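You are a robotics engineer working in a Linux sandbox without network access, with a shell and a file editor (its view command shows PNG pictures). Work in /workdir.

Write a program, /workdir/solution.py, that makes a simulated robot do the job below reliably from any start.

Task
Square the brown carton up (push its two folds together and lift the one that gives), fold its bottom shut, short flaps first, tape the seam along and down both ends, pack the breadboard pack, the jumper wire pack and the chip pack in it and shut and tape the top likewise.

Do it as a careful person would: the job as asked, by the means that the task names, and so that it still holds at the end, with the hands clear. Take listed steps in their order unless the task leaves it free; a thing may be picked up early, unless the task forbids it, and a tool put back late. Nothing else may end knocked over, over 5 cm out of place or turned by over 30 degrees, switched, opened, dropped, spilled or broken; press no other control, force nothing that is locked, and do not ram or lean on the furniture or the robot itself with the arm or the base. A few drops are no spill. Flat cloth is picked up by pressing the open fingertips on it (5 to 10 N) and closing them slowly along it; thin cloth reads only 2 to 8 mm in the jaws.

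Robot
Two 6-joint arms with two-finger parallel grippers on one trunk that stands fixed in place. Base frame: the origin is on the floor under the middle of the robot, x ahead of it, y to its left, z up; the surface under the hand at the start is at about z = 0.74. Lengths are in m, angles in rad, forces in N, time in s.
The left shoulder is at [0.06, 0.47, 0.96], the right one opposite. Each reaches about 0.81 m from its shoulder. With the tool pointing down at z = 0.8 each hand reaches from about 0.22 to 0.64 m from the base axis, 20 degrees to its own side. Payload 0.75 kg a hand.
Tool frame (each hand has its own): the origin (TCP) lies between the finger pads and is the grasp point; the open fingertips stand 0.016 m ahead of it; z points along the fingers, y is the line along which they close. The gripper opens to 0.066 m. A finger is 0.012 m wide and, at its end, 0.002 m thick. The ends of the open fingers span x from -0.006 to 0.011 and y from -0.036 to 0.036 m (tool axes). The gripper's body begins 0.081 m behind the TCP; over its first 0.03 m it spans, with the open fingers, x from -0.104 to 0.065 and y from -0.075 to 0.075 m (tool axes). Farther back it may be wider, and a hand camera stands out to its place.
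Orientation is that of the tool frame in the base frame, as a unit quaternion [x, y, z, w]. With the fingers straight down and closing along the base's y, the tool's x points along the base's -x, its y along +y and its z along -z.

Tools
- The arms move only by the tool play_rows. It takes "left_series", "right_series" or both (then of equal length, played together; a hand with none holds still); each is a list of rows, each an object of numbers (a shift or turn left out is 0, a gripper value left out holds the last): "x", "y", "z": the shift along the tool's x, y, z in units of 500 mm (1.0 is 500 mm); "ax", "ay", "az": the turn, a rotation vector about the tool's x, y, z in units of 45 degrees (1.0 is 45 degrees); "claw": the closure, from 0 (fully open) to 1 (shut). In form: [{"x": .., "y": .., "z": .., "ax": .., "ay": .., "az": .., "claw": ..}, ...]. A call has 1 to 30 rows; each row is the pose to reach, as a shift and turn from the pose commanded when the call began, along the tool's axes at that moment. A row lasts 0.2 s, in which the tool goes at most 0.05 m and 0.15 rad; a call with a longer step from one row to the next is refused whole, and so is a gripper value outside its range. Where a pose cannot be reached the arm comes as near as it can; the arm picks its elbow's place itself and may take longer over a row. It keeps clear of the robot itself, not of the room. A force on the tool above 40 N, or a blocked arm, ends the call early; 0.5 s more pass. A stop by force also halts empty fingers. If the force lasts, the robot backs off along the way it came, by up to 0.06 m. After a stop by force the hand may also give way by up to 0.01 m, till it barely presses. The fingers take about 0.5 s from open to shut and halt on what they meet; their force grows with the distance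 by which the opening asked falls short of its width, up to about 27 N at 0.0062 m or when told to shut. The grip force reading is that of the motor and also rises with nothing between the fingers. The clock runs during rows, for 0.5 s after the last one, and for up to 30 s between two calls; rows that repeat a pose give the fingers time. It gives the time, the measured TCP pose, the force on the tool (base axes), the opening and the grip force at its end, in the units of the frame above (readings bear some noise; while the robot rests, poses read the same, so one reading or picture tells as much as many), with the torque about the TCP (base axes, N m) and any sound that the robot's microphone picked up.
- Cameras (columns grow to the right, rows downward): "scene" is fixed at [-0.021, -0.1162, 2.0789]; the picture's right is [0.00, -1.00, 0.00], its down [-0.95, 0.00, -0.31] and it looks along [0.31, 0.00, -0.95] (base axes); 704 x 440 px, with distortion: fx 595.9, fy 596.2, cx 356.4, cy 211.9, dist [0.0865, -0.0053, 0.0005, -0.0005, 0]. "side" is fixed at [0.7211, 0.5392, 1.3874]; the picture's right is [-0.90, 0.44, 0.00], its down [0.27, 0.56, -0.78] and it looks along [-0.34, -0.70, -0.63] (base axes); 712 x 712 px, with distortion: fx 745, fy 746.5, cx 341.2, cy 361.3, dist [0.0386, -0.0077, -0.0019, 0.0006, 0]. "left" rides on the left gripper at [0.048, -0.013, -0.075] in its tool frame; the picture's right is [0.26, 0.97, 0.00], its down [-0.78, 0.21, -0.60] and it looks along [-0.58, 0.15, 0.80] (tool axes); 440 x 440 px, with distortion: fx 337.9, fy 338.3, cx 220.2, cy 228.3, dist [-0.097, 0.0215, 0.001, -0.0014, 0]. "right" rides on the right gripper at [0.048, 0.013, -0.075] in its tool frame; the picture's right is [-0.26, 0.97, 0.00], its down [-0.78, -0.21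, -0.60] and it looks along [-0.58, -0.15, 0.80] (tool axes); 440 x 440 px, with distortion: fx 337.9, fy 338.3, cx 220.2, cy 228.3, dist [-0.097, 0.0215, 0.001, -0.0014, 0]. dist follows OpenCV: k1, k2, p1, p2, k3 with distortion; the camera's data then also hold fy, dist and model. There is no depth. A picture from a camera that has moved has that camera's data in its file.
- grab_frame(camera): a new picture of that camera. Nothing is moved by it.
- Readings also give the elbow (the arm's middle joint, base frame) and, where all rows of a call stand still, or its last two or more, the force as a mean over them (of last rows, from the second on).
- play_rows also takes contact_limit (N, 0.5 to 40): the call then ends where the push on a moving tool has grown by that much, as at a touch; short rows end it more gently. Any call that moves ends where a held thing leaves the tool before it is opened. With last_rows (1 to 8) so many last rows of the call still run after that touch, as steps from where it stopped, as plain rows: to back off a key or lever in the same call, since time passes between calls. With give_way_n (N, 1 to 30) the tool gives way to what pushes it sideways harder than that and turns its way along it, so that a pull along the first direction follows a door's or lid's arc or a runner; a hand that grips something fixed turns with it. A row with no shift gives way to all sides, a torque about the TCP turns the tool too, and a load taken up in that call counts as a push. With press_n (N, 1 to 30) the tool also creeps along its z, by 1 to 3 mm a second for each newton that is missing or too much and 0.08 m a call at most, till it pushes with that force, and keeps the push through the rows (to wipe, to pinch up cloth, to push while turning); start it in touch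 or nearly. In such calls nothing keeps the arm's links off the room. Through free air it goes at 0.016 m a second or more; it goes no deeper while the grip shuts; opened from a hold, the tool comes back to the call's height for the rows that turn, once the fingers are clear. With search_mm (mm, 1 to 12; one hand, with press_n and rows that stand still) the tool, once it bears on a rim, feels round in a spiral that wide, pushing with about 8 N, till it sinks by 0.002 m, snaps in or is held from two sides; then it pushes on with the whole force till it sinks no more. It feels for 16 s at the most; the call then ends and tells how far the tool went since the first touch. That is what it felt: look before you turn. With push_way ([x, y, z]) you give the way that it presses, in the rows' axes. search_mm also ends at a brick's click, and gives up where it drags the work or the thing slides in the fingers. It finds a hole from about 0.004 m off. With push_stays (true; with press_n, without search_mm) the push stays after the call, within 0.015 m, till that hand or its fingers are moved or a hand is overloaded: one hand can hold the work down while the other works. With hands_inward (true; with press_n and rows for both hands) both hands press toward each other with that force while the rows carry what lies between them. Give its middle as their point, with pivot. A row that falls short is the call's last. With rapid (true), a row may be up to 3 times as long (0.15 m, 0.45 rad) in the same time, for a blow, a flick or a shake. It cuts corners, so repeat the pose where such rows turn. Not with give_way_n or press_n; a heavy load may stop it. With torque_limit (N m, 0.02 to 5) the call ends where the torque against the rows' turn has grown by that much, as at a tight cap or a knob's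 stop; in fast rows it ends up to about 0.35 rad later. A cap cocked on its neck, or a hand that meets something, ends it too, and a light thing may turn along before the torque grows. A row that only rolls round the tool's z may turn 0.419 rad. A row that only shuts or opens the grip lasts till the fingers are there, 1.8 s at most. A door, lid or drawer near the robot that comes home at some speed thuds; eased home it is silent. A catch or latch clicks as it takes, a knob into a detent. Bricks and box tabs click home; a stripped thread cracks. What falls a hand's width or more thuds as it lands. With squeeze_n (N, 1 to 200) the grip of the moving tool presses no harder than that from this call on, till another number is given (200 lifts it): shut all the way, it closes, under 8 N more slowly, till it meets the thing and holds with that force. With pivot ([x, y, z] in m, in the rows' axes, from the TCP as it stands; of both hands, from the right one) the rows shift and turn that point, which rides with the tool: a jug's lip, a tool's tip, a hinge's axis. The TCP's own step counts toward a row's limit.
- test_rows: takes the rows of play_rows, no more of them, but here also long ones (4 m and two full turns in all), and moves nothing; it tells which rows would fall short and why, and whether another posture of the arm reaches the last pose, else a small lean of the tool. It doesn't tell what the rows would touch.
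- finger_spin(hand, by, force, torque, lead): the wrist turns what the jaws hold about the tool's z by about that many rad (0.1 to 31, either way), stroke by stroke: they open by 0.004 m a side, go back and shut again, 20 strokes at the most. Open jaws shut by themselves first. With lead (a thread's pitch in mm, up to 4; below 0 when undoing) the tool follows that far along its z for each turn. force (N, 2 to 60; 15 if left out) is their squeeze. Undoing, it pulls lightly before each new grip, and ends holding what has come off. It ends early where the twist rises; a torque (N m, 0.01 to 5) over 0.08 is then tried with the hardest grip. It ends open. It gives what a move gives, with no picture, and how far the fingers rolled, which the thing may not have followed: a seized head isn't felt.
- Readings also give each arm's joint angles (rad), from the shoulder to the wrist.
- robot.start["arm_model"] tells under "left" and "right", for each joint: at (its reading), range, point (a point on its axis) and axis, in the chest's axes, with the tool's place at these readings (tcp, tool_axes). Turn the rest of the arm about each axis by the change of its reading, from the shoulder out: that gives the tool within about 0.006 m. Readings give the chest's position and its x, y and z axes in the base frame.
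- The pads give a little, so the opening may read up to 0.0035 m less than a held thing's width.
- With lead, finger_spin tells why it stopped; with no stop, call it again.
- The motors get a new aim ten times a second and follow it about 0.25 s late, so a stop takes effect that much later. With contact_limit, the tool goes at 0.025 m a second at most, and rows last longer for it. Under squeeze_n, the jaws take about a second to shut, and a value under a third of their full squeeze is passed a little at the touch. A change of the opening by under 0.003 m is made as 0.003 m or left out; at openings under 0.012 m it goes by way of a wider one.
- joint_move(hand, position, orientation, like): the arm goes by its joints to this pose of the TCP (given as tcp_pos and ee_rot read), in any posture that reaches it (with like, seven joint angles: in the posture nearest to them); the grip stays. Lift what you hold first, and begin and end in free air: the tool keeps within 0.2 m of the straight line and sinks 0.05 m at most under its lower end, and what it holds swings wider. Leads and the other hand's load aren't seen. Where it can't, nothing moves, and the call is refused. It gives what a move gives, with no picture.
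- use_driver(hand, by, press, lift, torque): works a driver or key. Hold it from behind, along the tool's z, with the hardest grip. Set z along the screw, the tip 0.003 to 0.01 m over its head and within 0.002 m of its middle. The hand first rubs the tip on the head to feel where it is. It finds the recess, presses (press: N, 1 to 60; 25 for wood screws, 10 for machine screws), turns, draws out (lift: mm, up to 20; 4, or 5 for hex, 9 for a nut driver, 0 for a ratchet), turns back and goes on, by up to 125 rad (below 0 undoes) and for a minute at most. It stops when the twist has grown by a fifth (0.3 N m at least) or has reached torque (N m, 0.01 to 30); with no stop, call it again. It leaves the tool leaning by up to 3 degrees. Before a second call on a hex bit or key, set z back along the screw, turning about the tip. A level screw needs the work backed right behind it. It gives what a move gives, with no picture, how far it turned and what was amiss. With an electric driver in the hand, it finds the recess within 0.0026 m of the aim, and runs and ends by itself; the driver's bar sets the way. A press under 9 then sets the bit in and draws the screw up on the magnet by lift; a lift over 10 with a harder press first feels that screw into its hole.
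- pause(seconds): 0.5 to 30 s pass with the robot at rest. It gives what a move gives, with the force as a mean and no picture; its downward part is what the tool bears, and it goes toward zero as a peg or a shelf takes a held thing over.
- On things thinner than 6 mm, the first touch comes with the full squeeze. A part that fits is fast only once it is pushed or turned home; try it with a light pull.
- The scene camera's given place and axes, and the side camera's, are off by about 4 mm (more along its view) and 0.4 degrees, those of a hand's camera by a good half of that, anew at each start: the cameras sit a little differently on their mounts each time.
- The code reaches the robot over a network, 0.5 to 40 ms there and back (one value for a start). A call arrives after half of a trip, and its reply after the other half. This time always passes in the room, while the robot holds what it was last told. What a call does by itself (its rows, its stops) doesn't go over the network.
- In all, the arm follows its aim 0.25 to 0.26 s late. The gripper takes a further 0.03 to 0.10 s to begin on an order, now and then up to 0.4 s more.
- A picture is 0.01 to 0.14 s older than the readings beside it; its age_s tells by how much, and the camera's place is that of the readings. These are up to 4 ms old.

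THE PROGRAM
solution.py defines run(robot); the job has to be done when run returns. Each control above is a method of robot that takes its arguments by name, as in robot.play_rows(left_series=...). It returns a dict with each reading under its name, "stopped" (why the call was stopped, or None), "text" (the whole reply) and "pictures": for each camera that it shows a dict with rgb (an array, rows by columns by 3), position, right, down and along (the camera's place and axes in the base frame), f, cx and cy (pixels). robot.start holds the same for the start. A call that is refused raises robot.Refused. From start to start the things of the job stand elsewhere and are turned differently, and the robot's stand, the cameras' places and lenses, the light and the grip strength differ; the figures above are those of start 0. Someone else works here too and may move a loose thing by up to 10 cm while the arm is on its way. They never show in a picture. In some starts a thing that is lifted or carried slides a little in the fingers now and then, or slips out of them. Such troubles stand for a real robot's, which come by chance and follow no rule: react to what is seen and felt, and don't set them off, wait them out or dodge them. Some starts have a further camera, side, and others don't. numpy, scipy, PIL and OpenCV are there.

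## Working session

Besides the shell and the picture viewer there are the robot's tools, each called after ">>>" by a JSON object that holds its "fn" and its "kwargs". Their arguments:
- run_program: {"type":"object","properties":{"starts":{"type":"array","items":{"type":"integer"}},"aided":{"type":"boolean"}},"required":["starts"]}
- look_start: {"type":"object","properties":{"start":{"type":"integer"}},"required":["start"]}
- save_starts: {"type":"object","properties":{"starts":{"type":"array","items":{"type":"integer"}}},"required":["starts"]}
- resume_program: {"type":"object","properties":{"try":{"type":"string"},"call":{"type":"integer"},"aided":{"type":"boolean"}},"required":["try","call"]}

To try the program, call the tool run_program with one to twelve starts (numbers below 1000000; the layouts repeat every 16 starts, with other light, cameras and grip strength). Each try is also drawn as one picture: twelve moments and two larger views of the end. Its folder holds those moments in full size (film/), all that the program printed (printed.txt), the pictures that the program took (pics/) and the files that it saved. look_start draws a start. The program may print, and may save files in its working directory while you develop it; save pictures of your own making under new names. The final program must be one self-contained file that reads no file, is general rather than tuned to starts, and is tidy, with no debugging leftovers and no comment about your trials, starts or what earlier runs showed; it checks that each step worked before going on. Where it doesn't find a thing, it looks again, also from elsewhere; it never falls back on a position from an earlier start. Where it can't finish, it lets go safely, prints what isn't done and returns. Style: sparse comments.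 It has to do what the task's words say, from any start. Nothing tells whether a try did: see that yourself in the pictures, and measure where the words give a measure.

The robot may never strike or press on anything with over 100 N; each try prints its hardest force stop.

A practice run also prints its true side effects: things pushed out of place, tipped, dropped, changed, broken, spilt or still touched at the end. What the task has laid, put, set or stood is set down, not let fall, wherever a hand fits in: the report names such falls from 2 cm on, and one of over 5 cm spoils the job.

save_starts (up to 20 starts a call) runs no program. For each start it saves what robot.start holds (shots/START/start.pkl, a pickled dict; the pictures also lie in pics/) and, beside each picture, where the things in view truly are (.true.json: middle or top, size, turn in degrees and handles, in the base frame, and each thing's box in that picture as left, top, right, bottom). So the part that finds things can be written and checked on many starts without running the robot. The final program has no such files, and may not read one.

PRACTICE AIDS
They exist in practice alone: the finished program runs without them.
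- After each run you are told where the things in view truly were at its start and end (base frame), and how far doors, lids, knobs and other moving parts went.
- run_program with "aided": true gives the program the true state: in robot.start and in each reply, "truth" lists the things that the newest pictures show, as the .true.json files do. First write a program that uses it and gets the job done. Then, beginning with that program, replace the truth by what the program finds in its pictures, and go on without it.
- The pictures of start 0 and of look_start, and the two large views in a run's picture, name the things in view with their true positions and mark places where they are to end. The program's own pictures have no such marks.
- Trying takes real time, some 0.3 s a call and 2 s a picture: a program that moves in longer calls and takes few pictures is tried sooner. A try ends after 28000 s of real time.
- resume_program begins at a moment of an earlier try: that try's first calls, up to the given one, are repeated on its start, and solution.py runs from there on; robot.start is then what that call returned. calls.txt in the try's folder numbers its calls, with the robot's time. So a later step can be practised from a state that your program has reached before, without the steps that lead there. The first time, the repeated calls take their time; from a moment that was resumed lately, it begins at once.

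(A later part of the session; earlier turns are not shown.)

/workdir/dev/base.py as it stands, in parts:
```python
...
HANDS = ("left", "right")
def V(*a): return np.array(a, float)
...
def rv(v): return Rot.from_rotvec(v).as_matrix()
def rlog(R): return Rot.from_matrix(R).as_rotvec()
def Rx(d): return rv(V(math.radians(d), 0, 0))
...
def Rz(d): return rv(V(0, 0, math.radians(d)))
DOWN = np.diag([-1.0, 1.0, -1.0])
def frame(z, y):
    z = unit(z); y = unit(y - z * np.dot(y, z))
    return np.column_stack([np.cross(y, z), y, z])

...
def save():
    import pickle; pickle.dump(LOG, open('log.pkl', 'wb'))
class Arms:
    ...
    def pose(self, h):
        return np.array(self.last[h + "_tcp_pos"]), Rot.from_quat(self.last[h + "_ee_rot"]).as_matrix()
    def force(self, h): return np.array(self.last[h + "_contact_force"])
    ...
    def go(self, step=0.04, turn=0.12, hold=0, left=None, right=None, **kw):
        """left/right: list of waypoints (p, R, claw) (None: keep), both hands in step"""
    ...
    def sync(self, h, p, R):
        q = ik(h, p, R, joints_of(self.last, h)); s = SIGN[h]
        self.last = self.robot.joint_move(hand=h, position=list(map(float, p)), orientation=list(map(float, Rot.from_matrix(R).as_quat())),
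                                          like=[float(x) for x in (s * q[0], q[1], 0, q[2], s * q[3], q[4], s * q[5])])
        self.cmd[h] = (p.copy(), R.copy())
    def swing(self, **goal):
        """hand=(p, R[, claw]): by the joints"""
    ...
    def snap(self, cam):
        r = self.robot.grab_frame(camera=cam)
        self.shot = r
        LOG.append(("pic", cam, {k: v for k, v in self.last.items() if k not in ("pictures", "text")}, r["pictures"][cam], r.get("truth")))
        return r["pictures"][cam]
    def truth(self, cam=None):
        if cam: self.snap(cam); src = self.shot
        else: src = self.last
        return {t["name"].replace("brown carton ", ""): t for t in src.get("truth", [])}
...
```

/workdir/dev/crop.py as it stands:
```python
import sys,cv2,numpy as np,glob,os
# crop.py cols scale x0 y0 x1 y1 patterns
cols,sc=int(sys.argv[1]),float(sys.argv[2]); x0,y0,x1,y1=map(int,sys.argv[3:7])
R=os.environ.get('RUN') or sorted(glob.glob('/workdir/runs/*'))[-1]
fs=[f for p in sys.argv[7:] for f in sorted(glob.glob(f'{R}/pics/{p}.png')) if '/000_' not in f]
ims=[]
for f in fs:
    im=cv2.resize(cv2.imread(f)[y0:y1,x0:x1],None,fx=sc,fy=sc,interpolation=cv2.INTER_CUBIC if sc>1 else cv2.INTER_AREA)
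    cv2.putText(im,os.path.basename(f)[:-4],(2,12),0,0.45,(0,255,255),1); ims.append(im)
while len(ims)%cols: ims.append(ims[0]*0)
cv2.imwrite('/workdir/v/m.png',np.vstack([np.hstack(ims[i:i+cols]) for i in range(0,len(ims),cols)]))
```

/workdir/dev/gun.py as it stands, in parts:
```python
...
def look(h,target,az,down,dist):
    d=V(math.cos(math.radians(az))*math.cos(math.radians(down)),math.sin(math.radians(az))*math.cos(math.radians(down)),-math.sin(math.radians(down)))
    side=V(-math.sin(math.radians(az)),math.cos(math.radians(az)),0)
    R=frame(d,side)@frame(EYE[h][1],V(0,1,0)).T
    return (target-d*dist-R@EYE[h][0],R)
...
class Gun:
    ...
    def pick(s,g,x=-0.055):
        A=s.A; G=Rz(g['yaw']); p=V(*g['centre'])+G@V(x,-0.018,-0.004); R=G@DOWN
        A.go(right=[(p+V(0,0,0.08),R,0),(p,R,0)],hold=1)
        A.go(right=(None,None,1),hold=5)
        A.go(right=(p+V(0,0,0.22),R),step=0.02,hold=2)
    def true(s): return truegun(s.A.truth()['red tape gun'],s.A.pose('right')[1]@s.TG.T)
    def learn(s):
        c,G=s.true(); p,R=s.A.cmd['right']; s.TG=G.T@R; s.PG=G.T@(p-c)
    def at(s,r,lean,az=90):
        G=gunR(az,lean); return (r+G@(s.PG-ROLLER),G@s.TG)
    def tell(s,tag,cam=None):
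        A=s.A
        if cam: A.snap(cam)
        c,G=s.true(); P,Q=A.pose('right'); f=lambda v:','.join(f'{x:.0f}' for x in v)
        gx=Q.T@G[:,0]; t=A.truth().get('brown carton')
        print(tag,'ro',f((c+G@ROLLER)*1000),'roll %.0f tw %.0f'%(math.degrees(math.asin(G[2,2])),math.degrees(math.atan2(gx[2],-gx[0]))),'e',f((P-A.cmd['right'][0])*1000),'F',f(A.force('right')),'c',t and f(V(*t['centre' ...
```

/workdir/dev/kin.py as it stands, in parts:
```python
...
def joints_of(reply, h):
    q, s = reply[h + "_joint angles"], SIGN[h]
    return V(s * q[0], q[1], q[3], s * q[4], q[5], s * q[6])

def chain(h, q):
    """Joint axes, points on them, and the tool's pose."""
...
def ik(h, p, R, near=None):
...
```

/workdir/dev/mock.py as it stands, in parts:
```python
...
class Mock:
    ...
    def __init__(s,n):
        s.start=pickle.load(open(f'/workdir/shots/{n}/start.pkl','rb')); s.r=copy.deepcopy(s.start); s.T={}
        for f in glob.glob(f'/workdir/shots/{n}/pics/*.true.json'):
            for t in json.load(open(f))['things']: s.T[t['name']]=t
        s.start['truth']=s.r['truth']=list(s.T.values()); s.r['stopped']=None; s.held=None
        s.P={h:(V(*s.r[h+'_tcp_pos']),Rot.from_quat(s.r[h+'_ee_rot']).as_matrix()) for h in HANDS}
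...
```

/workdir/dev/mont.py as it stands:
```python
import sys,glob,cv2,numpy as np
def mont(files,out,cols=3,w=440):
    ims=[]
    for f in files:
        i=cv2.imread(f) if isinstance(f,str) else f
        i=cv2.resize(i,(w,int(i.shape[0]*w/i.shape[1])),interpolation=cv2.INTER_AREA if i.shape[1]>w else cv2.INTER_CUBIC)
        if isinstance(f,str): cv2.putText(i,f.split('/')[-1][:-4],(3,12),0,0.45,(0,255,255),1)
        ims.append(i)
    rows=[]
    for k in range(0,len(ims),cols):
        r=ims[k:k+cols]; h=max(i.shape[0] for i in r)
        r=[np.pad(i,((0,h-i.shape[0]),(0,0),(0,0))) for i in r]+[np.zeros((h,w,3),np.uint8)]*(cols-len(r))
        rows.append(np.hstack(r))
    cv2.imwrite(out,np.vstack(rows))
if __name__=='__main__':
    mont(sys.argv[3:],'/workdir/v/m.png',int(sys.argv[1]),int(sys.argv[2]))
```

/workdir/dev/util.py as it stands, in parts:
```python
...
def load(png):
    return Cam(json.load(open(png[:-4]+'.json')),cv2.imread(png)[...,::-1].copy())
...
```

>>> {"fn": "run_program", "kwargs": {"starts": [4], "aided": true}}

```text
start 4: the program ran to its end; ended at 95 s after 80 calls; force stops 0; side effects: kit gun is still touched; picture: runs/018_start4/film.png
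truly, at the start (base frame, m): brown carton middle [0.365, -0.11, 0.742], turned -90.0 degrees; breadboard pack middle [0.568, 0.031, 0.75], turned -20.0 degrees; brown carton inside top [0.32, -0.11, 0.813], turned -90.0 degrees; jumper wire pack middle [0.395, 0.143, 0.753], turned -43.0 degrees; chip pack middle [0.402, 0.057, 0.752], turned -173.0 degrees; brown carton back wall middle [0.365, -0.25, 0.751], turned to 178.0 degrees (shut 90.0, open 0.0); brown carton back top flap middle [0.451, -0.25, 0.751], turned to 0.0 degrees (shut 90.0, open 0.0); brown carton back bottom flap middle [0.279, -0.25, 0.751], turned to 0.0 degrees (shut 90.0, open 0.0); brown carton front top flap middle [0.451, -0.11, 0.742], turned to 0.0 degrees (shut 90.0, open 0.0); brown carton left wall middle [0.365, -0.08, 0.748], turned to 2.0 degrees (shut 90.0, open 0.0); brown carton left top flap middle [0.447, -0.08, 0.748], turned to 0.0 degrees (shut 90.0, open 0.0); brown carton front bottom flap middle [0.279, -0.11, 0.742], turned to 0.0 degrees (shut 90.0, open 0.0); brown carton left bottom flap middle [0.283, -0.08, 0.748], turned to 0.0 degrees (shut 90.0, open 0.0); red tape gun middle [0.414, -0.461, 0.769], turned 10.0 degrees; red meter lead middle [0.57, 0.408, 0.806]; black meter lead middle [0.577, 0.406, 0.806]
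truly, at the end (base frame, m): brown carton middle [0.365, -0.11, 0.742], turned -90.0 degrees; breadboard pack middle [0.568, 0.031, 0.75], turned -20.0 degrees; brown carton inside top [0.32, -0.11, 0.813], turned -90.0 degrees; jumper wire pack middle [0.395, 0.143, 0.753], turned -43.0 degrees; chip pack middle [0.402, 0.057, 0.752], turned -173.0 degrees; red tape gun middle [0.325, -0.144, 0.942], turned -4.0 degrees; brown carton left top flap middle [0.447, -0.08, 0.748], turned to 0.3 degrees (shut 90.0, open 0.0); brown carton left wall middle [0.365, -0.08, 0.748], turned to 2.0 degrees (shut 90.0, open 0.0); brown carton front top flap middle [0.451, -0.11, 0.742], turned to 0.1 degrees (shut 90.0, open 0.0); brown carton left bottom flap middle [0.282, -0.08, 0.748], turned to 0.0 degrees (shut 90.0, open 0.0); brown carton front bottom flap middle [0.278, -0.11, 0.742], turned to 0.1 degrees (shut 90.0, open 0.0); brown carton back top flap middle [0.451, -0.25, 0.75], turned to 0.5 degrees (shut 90.0, open 0.0); brown carton back wall middle [0.365, -0.25, 0.751], turned to 178.0 degrees (shut 90.0, open 0.0); brown carton back bottom flap middle [0.278, -0.25, 0.751], turned to 0.0 degrees (shut 90.0, open 0.0); carton leaflet middle [0.799, -0.2, 0.873], turned -90.0 degrees; red meter lead middle [0.57, 0.408, 0.806]
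truly, parts that move: brown carton back wall turns from 90 (shut) to 0 (open) degrees: 178 at the start, 178 to 178 on the way, 178 at the end; brown carton back top flap turns from 90 (shut) to 0 (open) degrees: 0 at the start, 0 to 0.5 on the way, 0.5 at the end; brown carton back bottom flap turns from 90 (shut) to 0 (open) degrees: 0 at the start, 0 to 0 on the way, 0 at the end; brown carton front top flap turns from 90 (shut) to 0 (open) degrees: 0 at the start, -0.1 to 0.1 on the way, 0.1 at the end; brown carton left wall turns from 90 (shut) to 0 (open) degrees: 2 at the start, 2 to 2 on the way, 2 at the end; brown carton left top flap turns from 90 (shut) to 0 (open) degrees: 0 at the start, 0 to 0.6 on the way, 0.3 at the end; brown carton front bottom flap turns from 90 (shut) to 0 (open) degrees: 0 at the start, 0 to 0.1 on the way, 0.1 at the end; brown carton left bottom flap turns from 90 (shut) to 0 (open) degrees: 0 at the start, 0 to 0 on the way, 0 at the end
l0 z0.739 ro 410,-131,764 roll -1 tw 37 e 2,0,5 F 1,1,10 c 365,-110,742
d0.02 ro 393,-130,765 roll -1 tw 37 e 6,-0,5 F 3,1,11 c 365,-110,742
d0.05 ro 362,-131,765 roll -1 tw 37 e 5,0,5 F 3,2,10 c 365,-110,742
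up ro 349,-145,805 roll 2 tw 37 e -1,-3,-25 F 2,1,-6 c 365,-110,742
l0 z0.731 ro 409,-133,764 roll 1 tw 33 e 5,5,21 F 3,3,19 c 365,-110,742
d0.02 ro 389,-138,764 roll 2 tw 31 e 7,4,20 F 4,3,20 c 365,-110,742
d0.05 ro 360,-135,764 roll 2 tw 31 e 9,2,19 F 4,1,19 c 365,-110,742
up ro 348,-147,797 roll 2 tw 36 e -2,-4,-25 F 1,0,-7 c 365,-110,742
l-30 z0.715 ro 382,-131,765 roll 4 tw 31 e 1,2,8 F 3,-0,11 c 365,-110,742
d0.02 ro 368,-132,764 roll 2 tw 32 e 5,-1,7 F 5,2,12 c 365,-110,742
d0.05 ro 340,-130,764 roll 2 tw 32 e 7,-0,7 F 5,0,14 c 365,-110,742
up ro 351,-137,796 roll 2 tw 35 e -1,-3,-31 F 1,1,-7 c 365,-110,742
l30 z0.735 ro 436,-136,764 roll 1 tw 34 e 1,5,8 F -1,1,9 c 365,-110,742
d0.02 ro 427,-135,764 roll 1 tw 35 e 2,3,3 F 3,2,5 c 365,-110,742
d0.05 ro 399,-141,764 roll 2 tw 34 e 3,2,2 F 2,2,4 c 365,-110,742
up ro 350,-150,795 roll 2 tw 35 e -3,-4,-20 F 0,1,-6 c 365,-110,742
```

```bash
cd /workdir; python3 dev/crop.py 4 1 80 60 400 300 '*_left'
```

```text
(no output)
```

View /workdir/v/m.png

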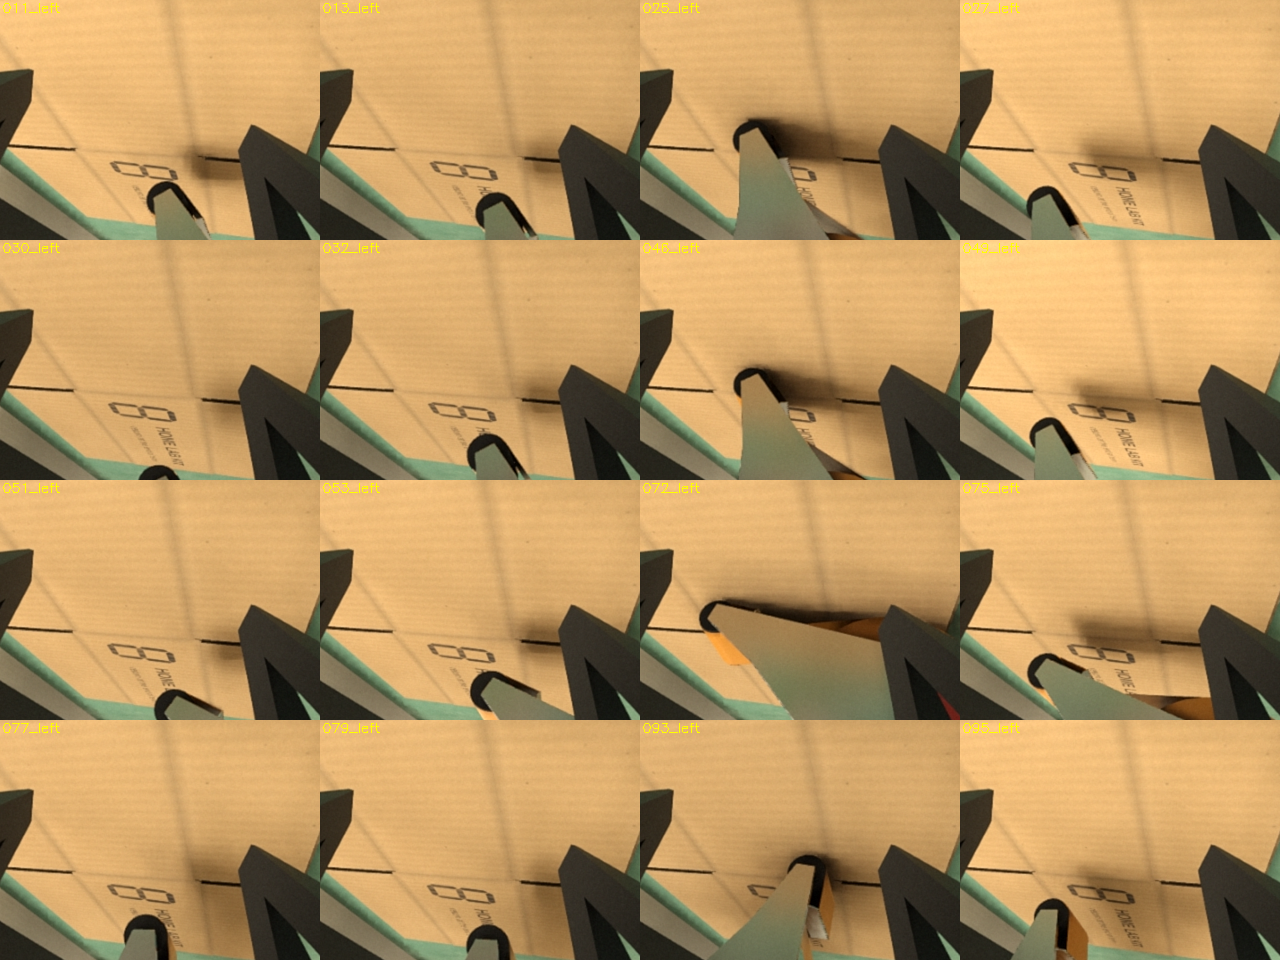

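```bash
cd /workdir; cat > dev/g1.py <<'E'
def run(robot):
    A = Arms(robot); U=Gun(A)
    A.sync('left',V(0.3,0.2,1.0),DOWN); A.sync('right',V(0.3,-0.3,1.0),DOWN)
    T=A.truth('scene'); c=V(*T['brown carton']['centre'])
    U.pick(T['red tape gun'])
    r0=V(c[0]+0.04,c[1]+0.025,0.80)
    A.swing(right=U.at(r0,0),left=look('left',V(r0[0]-0.03,r0[1],0.77),-110,25,0.26))
    for x,y,lean,dd in ((0.36,-0.085,0,1),(0.39,-0.085,0,-1),(0.44,-0.085,60,-1),(0.52,-0.2,30,-0.3),(0.36,-0.085,-45,-1)):
        r0=V(x,y,0.8)
        A.go(right=U.at(r0+V(0,0,0.02),lean))
        for i in range(1):
            A.snap('left'); U.learn(); A.go(right=[U.at(r0+V(0,0,0.02),lean),U.at(r0,lean)],hold=1)
        for z in np.arange(0.755,0.70,-0.005):
            A.go(right=U.at(V(r0[0],r0[1],z),lean),step=0.005,hold=1)
            if A.force('right')[2]>7: break
        A.go(right=(None,None),hold=5); U.tell(f'l{lean} z{z:.3f}')
        d=0.08*dd
        A.go(right=U.at(V(r0[0]+d,r0[1],z),lean),step=0.005,hold=1); U.tell(f'd{d}')
        A.go(right=U.at(V(r0[0]+d,r0[1],0.81),lean),step=0.01,hold=1); U.tell(f'up','left')
    save()
E
./mk dev/base.py dev/kin.py dev/gun.py dev/g1.py; python3 dev/mock.py 4
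```

```text
,0,0 F 0,-1,0 c 365,-110,742
up ro 440,-85,810 roll -0 tw 40 e 0,0,0 F 0,-1,0 c 365,-110,742
l0 z0.700 ro 390,-85,700 roll -0 tw 40 e 0,-0,0 F 0,-1,0 c 365,-110,742
d-0.08 ro 310,-85,700 roll -0 tw 40 e -0,-0,0 F 0,-1,0 c 365,-110,742
up ro 310,-85,810 roll -0 tw 40 e -0,0,0 F 0,-1,0 c 365,-110,742

  File "/workdir/dev/mock.py", line 45, in <module>
    with contextlib.redirect_stdout(o): runpy.run_path('/workdir/solution.py')['run'](m)
                                        ~~~~~~~~~~~~~~~~~~~~~~~~~~~~~~~~~~~~~~~~~~~~~^^^
  File "/workdir/solution.py", line 222, in run
    A.go(right=U.at(r0+V(0,0,0.02),lean))
    ~~~~^^^^^^^^^^^^^^^^^^^^^^^^^^^^^^^^^
  File "/workdir/solution.py", line 83, in go
    return self.play(paths, **kw)
           ~~~~~~~~~^^^^^^^^^^^^^
  File "/workdir/solution.py", line 41, in play
    raise RuntimeError(f"{h} row {k}/{n} unreachable {p} q={q} -> {q2}")
RuntimeError: right row 6/9 unreachable [ 0.2986 -0.081   0.9591] q=[ 0.9682 -0.0033  2.2857  2.6877  0.2155 -0.4394] -> [ 1.019   0.0146  2.3398  3.131   0.3268 -0.9367]
```

>>> {"fn": "run_program", "kwargs": {"starts": [4], "aided": true}}

```text
start 4: the program crashed; ended at 51 s after 32 calls; force stops 0; side effects: kit gun is still touched; picture: runs/019_start4/film.png
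truly, at the start (base frame, m): brown carton middle [0.365, -0.11, 0.742], turned -90.0 degrees; breadboard pack middle [0.568, 0.031, 0.75], turned -20.0 degrees; brown carton inside top [0.32, -0.11, 0.813], turned -90.0 degrees; jumper wire pack middle [0.395, 0.143, 0.753], turned -43.0 degrees; chip pack middle [0.402, 0.057, 0.752], turned -173.0 degrees; brown carton back wall middle [0.365, -0.25, 0.751], turned to 178.0 degrees (shut 90.0, open 0.0); brown carton back top flap middle [0.451, -0.25, 0.751], turned to 0.0 degrees (shut 90.0, open 0.0); brown carton back bottom flap middle [0.279, -0.25, 0.751], turned to 0.0 degrees (shut 90.0, open 0.0); brown carton front top flap middle [0.451, -0.11, 0.742], turned to 0.0 degrees (shut 90.0, open 0.0); brown carton left wall middle [0.365, -0.08, 0.748], turned to 2.0 degrees (shut 90.0, open 0.0); brown carton left top flap middle [0.447, -0.08, 0.748], turned to 0.0 degrees (shut 90.0, open 0.0); brown carton front bottom flap middle [0.279, -0.11, 0.742], turned to 0.0 degrees (shut 90.0, open 0.0); brown carton left bottom flap middle [0.283, -0.08, 0.748], turned to 0.0 degrees (shut 90.0, open 0.0); red tape gun middle [0.414, -0.461, 0.769], turned 10.0 degrees; red meter lead middle [0.57, 0.408, 0.806]; black meter lead middle [0.577, 0.406, 0.806]
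truly, at the end (base frame, m): brown carton middle [0.365, -0.11, 0.742], turned -90.0 degrees; breadboard pack middle [0.568, 0.031, 0.75], turned -20.0 degrees; brown carton inside top [0.32, -0.11, 0.813], turned -90.0 degrees; jumper wire pack middle [0.395, 0.143, 0.753], turned -43.0 degrees; chip pack middle [0.402, 0.057, 0.752], turned -173.0 degrees; red tape gun middle [0.357, -0.092, 0.953], turned -82.0 degrees; brown carton left top flap middle [0.447, -0.08, 0.748], turned to 0.3 degrees (shut 90.0, open 0.0); brown carton left wall middle [0.365, -0.08, 0.748], turned to 2.0 degrees (shut 90.0, open 0.0); brown carton front top flap middle [0.451, -0.11, 0.742], turned to 0.1 degrees (shut 90.0, open 0.0); brown carton left bottom flap middle [0.283, -0.08, 0.748], turned to 0.3 degrees (shut 90.0, open 0.0); brown carton front bottom flap middle [0.279, -0.11, 0.742], turned to 0.1 degrees (shut 90.0, open 0.0); brown carton back wall middle [0.365, -0.25, 0.751], turned to 178.0 degrees (shut 90.0, open 0.0); brown carton back bottom flap middle [0.279, -0.25, 0.751], turned to 0.0 degrees (shut 90.0, open 0.0); brown carton back top flap middle [0.451, -0.25, 0.751], turned to 0.0 degrees (shut 90.0, open 0.0); red meter lead middle [0.57, 0.408, 0.806]; black meter lead middle [0.577, 0.406, 0.806]
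truly, parts that move: brown carton back wall turns from 90 (shut) to 0 (open) degrees: 178 at the start, 178 to 178 on the way, 178 at the end; brown carton back top flap turns from 90 (shut) to 0 (open) degrees: 0 at the start, 0 to 0 on the way, 0 at the end; brown carton back bottom flap turns from 90 (shut) to 0 (open) degrees: 0 at the start, 0 to 0 on the way, 0 at the end; brown carton front top flap turns from 90 (shut) to 0 (open) degrees: 0 at the start, 0 to 0.1 on the way, 0.1 at the end; brown carton left wall turns from 90 (shut) to 0 (open) degrees: 2 at the start, 2 to 2 on the way, 2 at the end; brown carton left top flap turns from 90 (shut) to 0 (open) degrees: 0 at the start, 0 to 0.4 on the way, 0.3 at the end; brown carton front bottom flap turns from 90 (shut) to 0 (open) degrees: 0 at the start, 0 to 0.1 on the way, 0.1 at the end; brown carton left bottom flap turns from 90 (shut) to 0 (open) degrees: 0 at the start, 0 to 0.3 on the way, 0.3 at the end
l0 z0.735 ro 366,-75,763 roll -2 tw 38 e 1,-0,4 F 1,-0,8 c 365,-110,742
d0.08 ro 422,-81,763 roll 2 tw 34 e -7,5,0 F -3,0,5 c 365,-110,742
up ro 434,-90,799 roll 2 tw 37 e -1,-1,-35 F 0,0,-6 c 365,-110,742
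l0 z0.730 ro 392,-72,763 roll -2 tw 36 e -0,2,5 F 1,0,9 c 365,-110,742
d-0.08 ro 321,-78,762 roll -1 tw 35 e 5,0,5 F 2,2,9 c 365,-110,742
up ro 308,-97,812 roll 3 tw 34 e -1,-3,-26 F 1,1,-6 c 365,-110,742
Traceback (most recent call last):
  File "solution.py", line 222, in run
    A.go(right=U.at(r0+V(0,0,0.02),lean))
    ~~~~^^^^^^^^^^^^^^^^^^^^^^^^^^^^^^^^^
  File "solution.py", line 83, in go
    return self.play(paths, **kw)
           ~~~~~~~~~^^^^^^^^^^^^^
  File "solution.py", line 41, in play
    raise RuntimeError(f"{h} row {k}/{n} unreachable {p} q={q} -> {q2}")
RuntimeError: right row 6/9 unreachable [ 0.2748 -0.0801  0.9759] q=[ 1.0287 -0.0548  2.3688  3.0076  0.3607 -0.6961] -> [ 1.0862 -0.0231  2.4219 -3.0539  0.5011 -0.9734]
```

```bash
cd /workdir; ./mm 5 280 '*_left'
```

```text
(no output)
```

View /workdir/v/m.png

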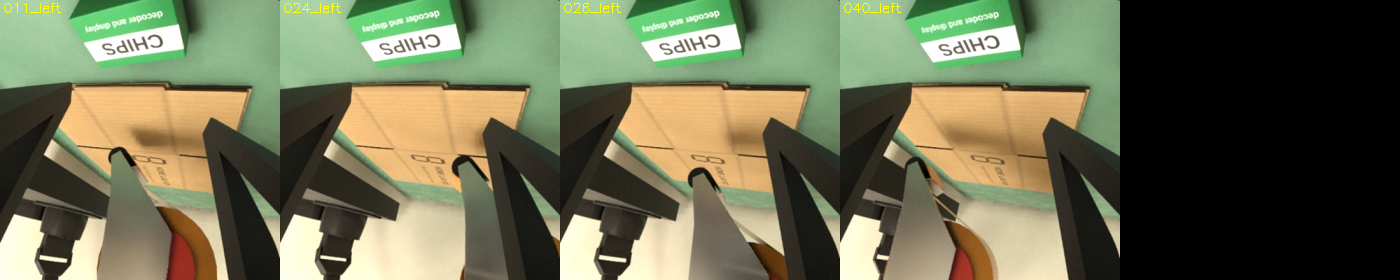

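```bash
cd /workdir; cat > /tmp/a.py <<'E'
import sys; sys.path.insert(0,'dev')
from util import *
L=pickle.load(open('runs/018_start4/log.pkl','rb'))
def jac(h,q):
    ax,pt,p,R=chain(h,q); return np.vstack([np.cross(ax,p-pt).T,ax.T])
X=[];Y=[]
for e in L:
    if e[0]!='move': continue
    h='right'; r=e[2]; q=joints_of(r,h); qc=ik(h,*e[1][h],q)
    p,R=V(*r[h+'_tcp_pos']),Rot.from_quat(r[h+'_ee_rot']).as_matrix(); qm=ik(h,p,R,q)
    X.append(qm-qc); Y.append(jac(h,q).T@np.r_[r[h+'_contact_force'],r[h+'_torque']])
X=np.array(X);Y=np.array(Y)
for j in range(6):
    a=np.polyfit(X[:,j],Y[:,j],1); print(j,a,'res',np.std(Y[:,j]-np.polyval(a,X[:,j])).round(3),'range',X[:,j].min().round(3),X[:,j].max().round(3),Y[:,j].min().round(2),Y[:,j].max().round(2))
print(np.c_[X*1000,Y][2:22].round(1))
E
python3 /tmp/a.py
```

```text
0 [66.4679 -0.0627] res 0.365 range -0.011 0.006 -1.34 0.8
1 [196.928   -2.8293] res 1.773 range -0.023 0.049 -9.05 3.34
2 [184.8572  -1.273 ] res 1.196 range -0.024 0.04 -7.66 2.34
3 [68.6045  0.5624] res 0.52 range -0.024 0.033 -0.93 2.91
4 [35.0276  0.2124] res 0.413 range -0.014 0.012 -0.75 1.59
5 [ 9.1569 -0.037 ] res 0.075 range -0.074 0.098 -0.8 0.83
[[  3.9  23.7  23.5  -2.1  -5.1   6.8  -0.1   2.    1.6  -0.2  -0.1   0. ]
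 [ -1.2   9.8  20.1 -20.7   3.7   5.8   0.5   1.6   2.2  -0.7   0.8   0. ]
 [ -1.4  30.9  20.   -8.1  -2.1   2.3  -0.1   3.    2.1  -0.7  -0.1   0.1]
 [ -3.4  30.3   4.9 -19.8   4.6  12.3  -0.5   2.    0.6  -0.3  -0.5   0. ]
 [ -4.1  30.2   5.5 -16.7   7.   11.7  -0.5   2.5   1.1  -0.4  -0.4   0.1]
 [ -2.8   9.6   2.8 -21.6   3.9  18.7   0.2   1.3   1.   -0.3   0.1   0.1]
 [ -3.3   5.5   2.8 -13.6   2.8  21.9   0.5   0.2   0.3   0.    0.3   0.1]
 [ -3.2   2.4  -1.3  -7.5   4.7  28.1   0.1  -1.   -0.8   0.3   0.2   0.1]
 [ -3.2  -1.9  -5.   -5.1   5.4  33.4  -0.   -2.1  -1.5   0.5   0.3   0.2]
 [ -2.3  -6.9  -4.9   3.1   2.6  33.9  -0.3  -4.2  -3.2   1.1   0.2   0.2]
 [ -3.1  -6.   -3.9   8.8   3.7  27.2   0.   -4.3  -3.2   1.2   0.3   0.2]
 [ -8.8   3.1 -16.   10.3   5.7  27.1  -0.6  -5.   -4.5   1.5  -0.    0.2]
 [ -6.9   0.5 -13.1   8.4   4.9  29.5  -0.4  -4.5  -4.4   1.5   0.    0.2]
 [ -2.5  36.4  21.7  -6.8  -2.5   1.   -0.3   2.9   1.8  -0.5  -0.3   0.1]
 [ -0.4  10.1  23.1  -8.6  -4.3   2.6   0.3   2.2   2.3  -0.6   0.5   0.1]
 [ -0.2  10.1   6.8 -12.7   5.    7.9  -0.    1.2   0.7  -0.2  -0.    0.1]
 [ -1.2  28.5   6.8 -17.3  -1.4  14.7  -0.2   1.8   0.8  -0.3  -0.2   0.1]
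 [ -1.7  -0.9   0.8  -1.8   2.2  33.5  -0.1  -2.1  -1.1   0.4   0.4   0.2]
 [ -1.4  -2.7  -5.9  -0.6   6.6  39.   -0.3  -3.1  -2.2   0.9   0.3   0.3]
 [ -1.5  -5.2  -7.8  11.5   7.   38.8  -0.4  -4.3  -3.6   1.4   0.2   0.3]]
```

```bash
cd /workdir; cat > dev/layouts.py <<'E'
import sys; sys.path.insert(0,'/workdir/dev')
from util import *
def things(n):
    T={}
    for f in glob.glob(f'/workdir/shots/{n}/pics/*.true.json'):
        for t in json.load(open(f))['things']: T[t['name']]=t
    return T
if __name__=='__main__':
    ims=[]
    for n in range(16):
        T=things(n); im=np.full((290,370,3),255,np.uint8)
        px=lambda P:np.int32(np.c_[(0.3-np.atleast_2d(P)[:,1])*380,(0.85-np.atleast_2d(P)[:,0])*380])
        def box(c,yaw,x0,x1,y0,y1,col):
            P=V(*c)+np.array([[x0,y0,0],[x1,y0,0],[x1,y1,0],[x0,y1,0]])@Rz(yaw).T; cv2.polylines(im,[px(P)],True,col,1)
        for x in np.arange(0.2,0.81,0.1): cv2.line(im,tuple(px(V(x,0.3))[0]),tuple(px(V(x,-0.7))[0]),(225,225,225))
        for y in np.arange(-0.6,0.31,0.1): cv2.line(im,tuple(px(V(0.1,y))[0]),tuple(px(V(0.85,y))[0]),(225,225,225) if abs(y)>0.01 else (150,150,150))
        for k,t in T.items():
            if k=='brown carton': box(t['centre'],t['yaw']+90,-0.12,0.12,-0.24,0.1,(0,100,200)); box(t['centre'],t['yaw']+90,-0.05,0.05,-0.24,0.1,(0,100,200))
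            elif 'gun' in k:
                box(t['centre'],t['yaw'],-0.1535,-0.027,-0.03,-0.006,(0,0,255)); cv2.circle(im,tuple(px(V(*t['centre'])+Rz(t['yaw'])@V(0.033,0.0075,0))[0]),21,(0,0,255)); cv2.circle(im,tuple(px(V(*t['centre'])+Rz(t['yaw'])@V(0.141,-0.05,0))[0]),5,(0,0,0))
            elif 'pack' in k or 'leaflet' in k: s=t['size']; box(t['centre'],t['yaw'],-s[0]/2,s[0]/2,-s[1]/2,s[1]/2,{'b':(255,0,0),'j':(0,0,200),'ch':(0,150,0)}.get(k[:2] if k[0]=='c' else k[0],(0,0,0)))
        cv2.putText(im,str(n),(3,15),0,0.5,(0,0,0)); cv2.rectangle(im,(0,0),(369,289),(0,0,0)); ims.append(im)
    cv2.imwrite('/workdir/v/lay.png',np.vstack([np.hstack(ims[i:i+4]) for i in range(0,16,4)]))
E
python3 dev/layouts.py
```

```text
(no output)
```

View /workdir/v/lay.png

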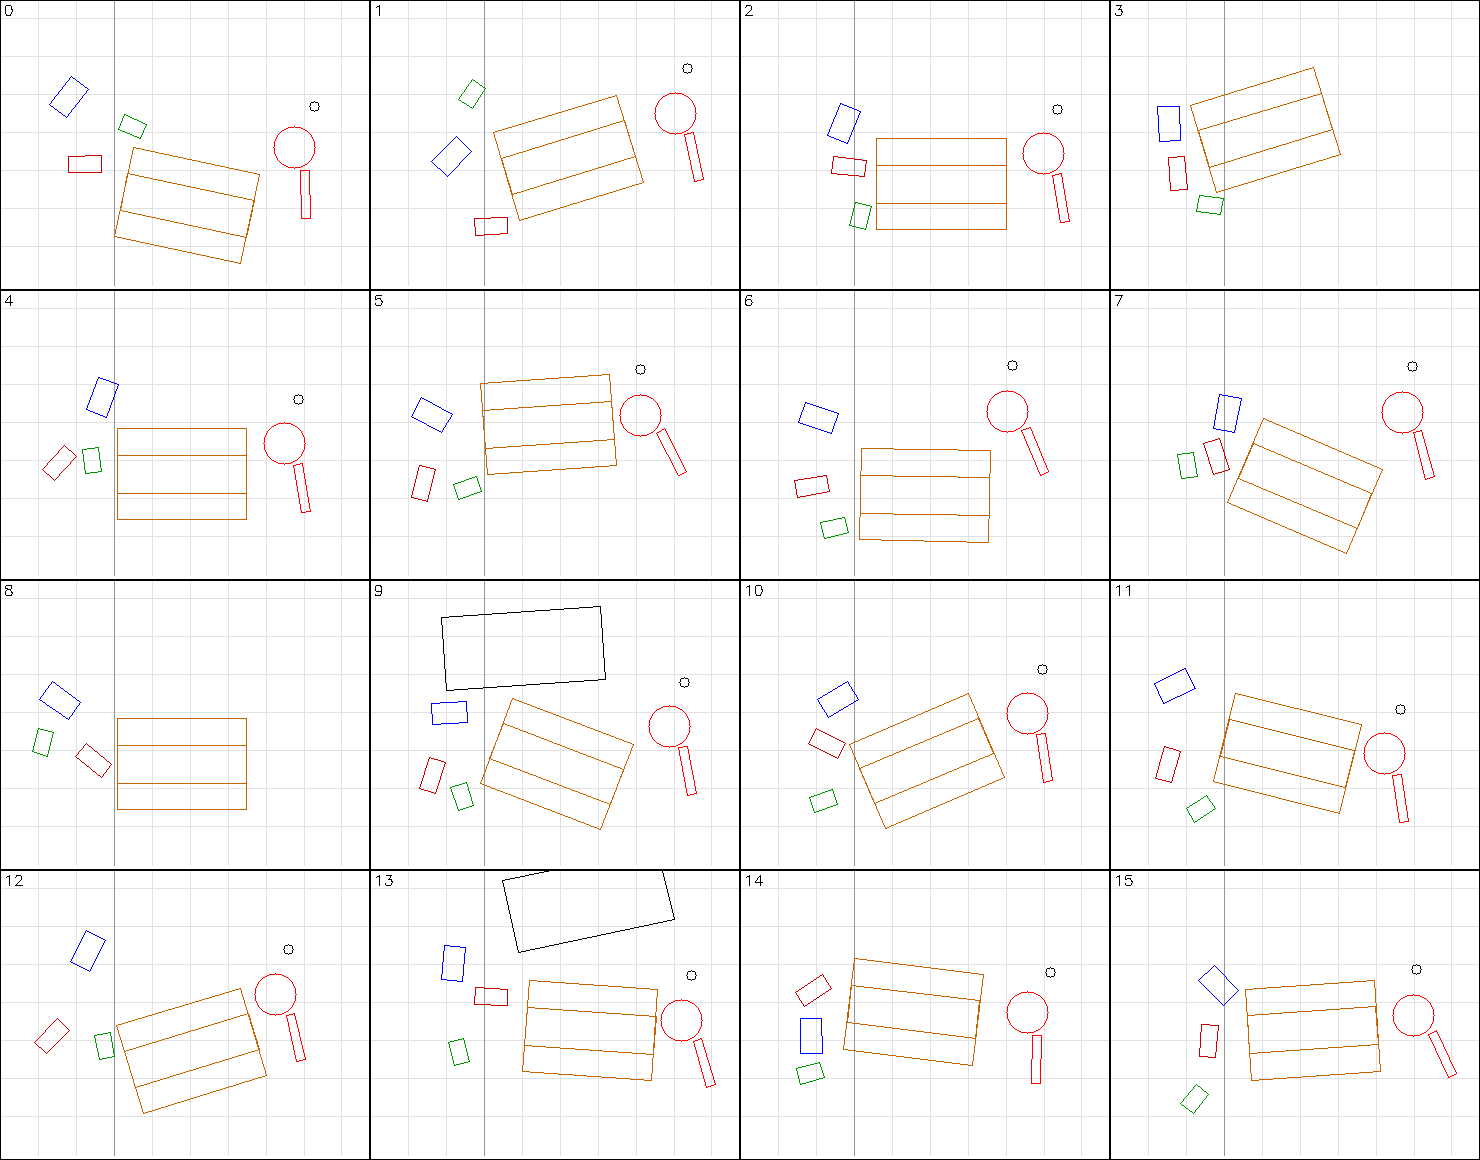

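```bash
cd /workdir
cat > dev/s1.py <<'E'
def run(robot):
    A = Arms(robot)
    A.sync('left',V(0.3,0.2,1.0),DOWN); A.sync('right',V(0.3,-0.4,1.0),DOWN)
    for tl,tr_,hl,hr in ((20,20,0,0),(24,44,0,0),(35,35,0,0),(50,50,0,0),(24,30,0.002,0.005)):
        t=A.truth('scene')['brown carton']
        W = Rz(t['yaw']+90); O = V(*t['centre'][:2],0.74)
        P = lambda x,y,z: O+W@V(x,y,z)
        def RLt(d): t=math.radians(d); return W@frame(V(0,-math.sin(t),-math.cos(t)), V(1,0,0))
        def RRt(d): t=math.radians(d); return W@frame(V(0,math.sin(t),-math.cos(t)), V(-1,0,0))
        R={'left':RLt(tl),'right':RRt(tr_)}; y={'left':0.122,'right':-0.262}; z={'left':0.02,'right':0.02}
        def go(**kw): return A.go(**{h:(P(0.02,y[h],z[h])-0.012*R[h][:,2],R[h],1) for h in HANDS},**kw)
        z0=dict(z); z={h:0.08 for h in HANDS}; go(); z=z0; go(step=0.02)
        F0={h:A.force(h)[2] for h in HANDS}; done={}
        for k in range(20):
            for h in HANDS:
                if h not in done: z[h]-=0.003
            go()
            for h in HANDS:
                if h not in done and A.force(h)[2]>F0[h]+4: done[h]=A.pose(h)[0][2]
            if len(done)==2: break
        print(tl,tr_,'table',done,end=' ')
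        want={'left':done.get('left',0.75)+hl,'right':done.get('right',0.75)+hr}
        for k in range(25):
            for h in HANDS:
                z[h]+=0.7*(want[h]-A.pose(h)[0][2])+(0.002 if A.force(h)[2]>F0[h]+6 else 0)
            if k<5: y['left']-=0.004; y['right']+=0.004
            else: y['left']-=0.002; y['right']+=0.002
            ok=go()
            a=A.truth()['left wall']['now']; F=-A.force('right')[1]
            if a>2.3: print(f'({a},{F:.0f})',end='')
            if not ok or a>15 or F>33 or A.force('left')[1]>33: break
        A.tell('end',hands=HANDS); print({h:round(A.pose(h)[0][2]-want[h],4) for h in HANDS})
        y={'left':0.125,'right':-0.265}; z={h:0.01 for h in HANDS}
        if a>15: A.snap('side'); break
        go(step=0.01); z={h:0.08 for h in HANDS}; go()
E
./mk dev/base.py dev/kin.py dev/s1.py; python3 dev/mock.py 6
```

```text
0.0)}
24 44 table {} <end> lw=2 | 311,-117,742 y-91 t0 | L e 0,-0,0 F 0,0,-0 | R e 0,0,0 F 0,1,-0 
{'left': np.float64(-0.0), 'right': np.float64(-0.0)}
35 35 table {} <end> lw=2 | 311,-117,742 y-91 t0 | L e 0,-0,0 F 0,0,-0 | R e 0,0,0 F 0,1,-0 
{'left': np.float64(-0.0), 'right': np.float64(-0.0)}

  File "/workdir/solution.py", line 194, in run
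    go()
    ~~^^
  File "/workdir/solution.py", line 188, in go
    def go(**kw): return A.go(**{h:(P(0.02,y[h],z[h])-0.012*R[h][:,2],R[h],1) for h in HANDS},**kw)
                         ~~~~^^^^^^^^^^^^^^^^^^^^^^^^^^^^^^^^^^^^^^^^^^^^^^^^^^^^^^^^^^^^^^^^^^^^^^
  File "/workdir/solution.py", line 83, in go
    return self.play(paths, **kw)
           ~~~~~~~~~^^^^^^^^^^^^^
  File "/workdir/solution.py", line 41, in play
    raise RuntimeError(f"{h} row {k}/{n} unreachable {p} q={q} -> {q2}")
RuntimeError: right row 0/1 unreachable [ 0.3263 -0.3885  0.7077] q=[-0.2655  0.7514  2.3084  1.2582  0.8953 -3.0399] -> [-0.2655  0.7628  2.3037  1.2633  0.8933 -3.0481]
```

```bash
cd /workdir; sed -i 's/(50,50,0,0)/(50,44,0,0.002)/; s/P(0.02,y\[h\]/P(0.035,y[h]/; s/print({h:round(A.pose(h)\[0\]\[2\]-want\[h\],4) for h in HANDS})/print([int((A.pose(h)[0][2]-want[h])*1000) for h in HANDS])/; s/print(tl,tr_,.table.,done,end=. .)/print(tl,tr_,[int(v*1000) for v in done.values()],end=" ")/' dev/s1.py; ./mk dev/base.py dev/kin.py dev/s1.py; python3 dev/mock.py 6
```

```text
mock ok, t=185
```

>>> {"fn": "run_program", "kwargs": {"starts": [6], "aided": true}}

```text
start 6: the program ran to its end; ended at 143 s after 175 calls; force stops 0; side effects: none; picture: runs/020_start6/film.png
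truly, at the start (base frame, m): brown carton middle [0.311, -0.117, 0.742], turned -91.0 degrees; breadboard pack middle [0.513, 0.094, 0.75], turned -108.0 degrees; brown carton inside top [0.267, -0.116, 0.813], turned -91.0 degrees; jumper wire pack middle [0.334, 0.111, 0.753], turned 100.0 degrees; chip pack middle [0.224, 0.051, 0.752], turned 103.0 degrees; brown carton back wall middle [0.308, -0.257, 0.751], turned to 178.0 degrees (shut 90.0, open 0.0); brown carton back top flap middle [0.395, -0.259, 0.751], turned to 0.0 degrees (shut 90.0, open 0.0); brown carton back bottom flap middle [0.222, -0.255, 0.751], turned to 0.0 degrees (shut 90.0, open 0.0); brown carton front top flap middle [0.398, -0.119, 0.742], turned to 0.0 degrees (shut 90.0, open 0.0); brown carton left wall middle [0.312, -0.087, 0.748], turned to 2.0 degrees (shut 90.0, open 0.0); brown carton left top flap middle [0.394, -0.089, 0.748], turned to 0.0 degrees (shut 90.0, open 0.0); brown carton front bottom flap middle [0.225, -0.115, 0.742], turned to 0.0 degrees (shut 90.0, open 0.0); brown carton left bottom flap middle [0.23, -0.085, 0.748], turned to 0.0 degrees (shut 90.0, open 0.0); red tape gun middle [0.502, -0.425, 0.769], turned 23.0 degrees; red meter lead middle [0.57, 0.408, 0.806]; black meter lead middle [0.577, 0.406, 0.806]
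truly, at the end (base frame, m): brown carton middle [0.322, -0.072, 0.742], turned -106.0 degrees; breadboard pack middle [0.513, 0.094, 0.75], turned -108.0 degrees; brown carton inside top [0.279, -0.06, 0.813], turned -106.0 degrees; jumper wire pack middle [0.332, 0.11, 0.753], turned 97.0 degrees; chip pack middle [0.207, 0.06, 0.752], turned 84.0 degrees; brown carton left wall middle [0.331, -0.043, 0.748], turned to 2.0 degrees (shut 90.0, open 0.0); brown carton left top flap middle [0.41, -0.066, 0.748], turned to 0.0 degrees (shut 90.0, open 0.0); brown carton right top flap middle [0.354, -0.258, 0.744], turned to 0.0 degrees (shut 90.0, open 0.0); brown carton front top flap middle [0.405, -0.096, 0.742], turned to 0.2 degrees (shut 90.0, open 0.0); brown carton right wall middle [0.275, -0.235, 0.744], turned to 2.0 degrees (shut 90.0, open 0.0); brown carton left bottom flap middle [0.252, -0.02, 0.748], turned to 0.0 degrees (shut 90.0, open 0.0); brown carton back top flap middle [0.366, -0.231, 0.751], turned to 0.0 degrees (shut 90.0, open 0.0); brown carton back wall middle [0.283, -0.206, 0.751], turned to 178.0 degrees (shut 90.0, open 0.0); brown carton front bottom flap middle [0.239, -0.048, 0.742], turned to 0.2 degrees (shut 90.0, open 0.0); brown carton right bottom flap middle [0.195, -0.212, 0.744], turned to -0.0 degrees (shut 90.0, open 0.0); brown carton back bottom flap middle [0.2, -0.182, 0.751], turned to 0.0 degrees (shut 90.0, open 0.0)
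truly, parts that move: brown carton back wall turns from 90 (shut) to 0 (open) degrees: 178 at the start, 177.5 to 178 on the way, 178 at the end; brown carton back top flap turns from 90 (shut) to 0 (open) degrees: 0 at the start, 0 to 0 on the way, 0 at the end; brown carton back bottom flap turns from 90 (shut) to 0 (open) degrees: 0 at the start, 0 to 0 on the way, 0 at the end; brown carton front top flap turns from 90 (shut) to 0 (open) degrees: 0 at the start, 0 to 0.2 on the way, 0.2 at the end; brown carton left wall turns from 90 (shut) to 0 (open) degrees: 2 at the start, 2 to 2.5 on the way, 2 at the end; brown carton left top flap turns from 90 (shut) to 0 (open) degrees: 0 at the start, 0 to 0 on the way, 0 at the end; brown carton front bottom flap turns from 90 (shut) to 0 (open) degrees: 0 at the start, 0 to 0.2 on the way, 0.2 at the end; brown carton left bottom flap turns from 90 (shut) to 0 (open) degrees: 0 at the start, 0 to 0 on the way, 0 at the end
20 20 [758, 758] <end> lw=2 | 334,-105,742 y-96 t0 | L e 34,39,-16 F -2,23,4 | R e 0,-31,-5 F -5,-22,6 
[0, 0]
24 44 [757, 757] <end> lw=2 | 343,-91,742 y-97 t0 | L e 36,42,-15 F -4,26,8 | R e 9,-31,-6 F -2,-23,6 
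[0, 0]
35 35 [755, 758] (2.5,20)(2.5,22)(2.5,20)(2.5,22)(2.5,24)(2.5,25)(2.5,25)<end> lw=2 | 342,-100,742 y-104 t0 | L e 43,39,-10 F -2,24,9 | R e -2,-31,-10 F -8,-25,4 
[1, 0]
50 44 [757, 750] <end> lw=2 | 352,-86,742 y-107 t0 | L e 53,48,-12 F 3,22,6 | R e -2,-23,-12 F -6,-23,-2 
[0, 0]
24 30 [756, 757] <end> lw=2 | 348,-79,742 y-108 t0 | L e 40,36,-5 F -1,20,12 | R e -7,-22,-11 F -8,-20,0 
[3, 0]
```

```bash
cd /workdir; cat > dev/tail.py <<'E'

_run=run
def run(robot):
    try: _run(robot)
    finally: save()
E
cat > dev/s1.py <<'E'
def _f(v): return ','.join(f'{x:.0f}' for x in v)
def run(robot):
    A = Arms(robot)
    A.sync('left',V(0.3,0.2,1.0),DOWN); A.sync('right',V(0.3,-0.4,1.0),DOWN)
    TIP={'left':V(0,0.033,0.012),'right':V(0,-0.033,0.012)}
    for tilt,hl,hr in ((30,0.003,0.008),(30,0.001,0.005),(30,0.005,0.010),(30,0.0,0.0),(10,0.001,0.001)):
        t=A.truth('scene')['brown carton']
        W = Rz(t['yaw']+90); O = V(*t['centre'][:2],0.74); ey=W[:,1]
        R={'left':W@Rx(-tilt)@DOWN,'right':W@Rx(tilt)@DOWN}
        want={'left':O+W@V(0.03,0.118,0.07),'right':O+W@V(0.03,-0.258,0.07)}
        A.go(**{h:(want[h]-R[h]@TIP[h],R[h],0) for h in HANDS})
        def tip(h): p,Q=A.pose(h); return p+Q@TIP[h]
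        def step(push=None,gain=0.7):
            g={}
            for h in HANDS:
                p,Q=A.cmd[h]; e=(want[h]-tip(h))*gain
                if h=='right' and push is not None: e+=ey*(push-e@ey)
                Q2=rv(gain*rlog(R[h]@A.pose(h)[1].T))@Q
                g[h]=(p+Q@TIP[h]+e-Q2@TIP[h],Q2)
            return A.go(**g,step=0.01)
        for h in HANDS: want[h][2]=0.76
        step(gain=1); step()
        F0={h:A.force(h)[2] for h in HANDS}; done={}
        for k in range(20):
            A.go(**{h:(A.cmd[h][0]-V(0,0,0.003),None) for h in HANDS if h not in done})
            for h in HANDS:
                if h not in done and A.force(h)[2]>F0[h]+5: done[h]=tip(h)[2]
            if len(done)==2: break
        print('\n',tilt,hl,hr,[int(v*1000) for v in done.values()],end=' ')
        want['left'][2]=done.get('left',0.74)+hl; want['right'][2]=done.get('right',0.74)+hr
        step(); step(); step()
        for k in range(5):
            want['left']-=ey*0.0036; want['right']+=ey*0.0036; step()
        lifted=0
        for k in range(30):
            F=-A.force('right')@ey
            if F>10 and lifted<5: lifted+=1; want['right'][2]+=0.005
            ok=step(push=0.001 if 0<lifted<5 else 0.003)
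            T=A.truth(); a=T['left wall']['now']
            if a>2.1: print(f'({a},{F:.0f})',end='')
            if not ok or a>12 or F>33: break
        A.tell('end',hands=HANDS); print(_f((tip('left')-want['left'])*1000),_f((tip('right')-want['right'])*1000),end='')
        if a>12: A.snap('side'); break
        want['right'][2]-=0.005*lifted; step(push=-0.01); step(push=-0.01)
        A.go(left=(O+W@V(0.03,0.125,0.02)-R['left']@TIP['left'],R['left']),right=(O+W@V(0.03,-0.265,0.02)-R['right']@TIP['right'],R['right']),step=0.01)
        A.go(**{h:(A.cmd[h][0]+V(0,0,0.06),None) for h in HANDS})
E
./mk dev/base.py dev/kin.py dev/s1.py dev/tail.py; python3 dev/mock.py 6
```

```text
mock ok, t=248
```

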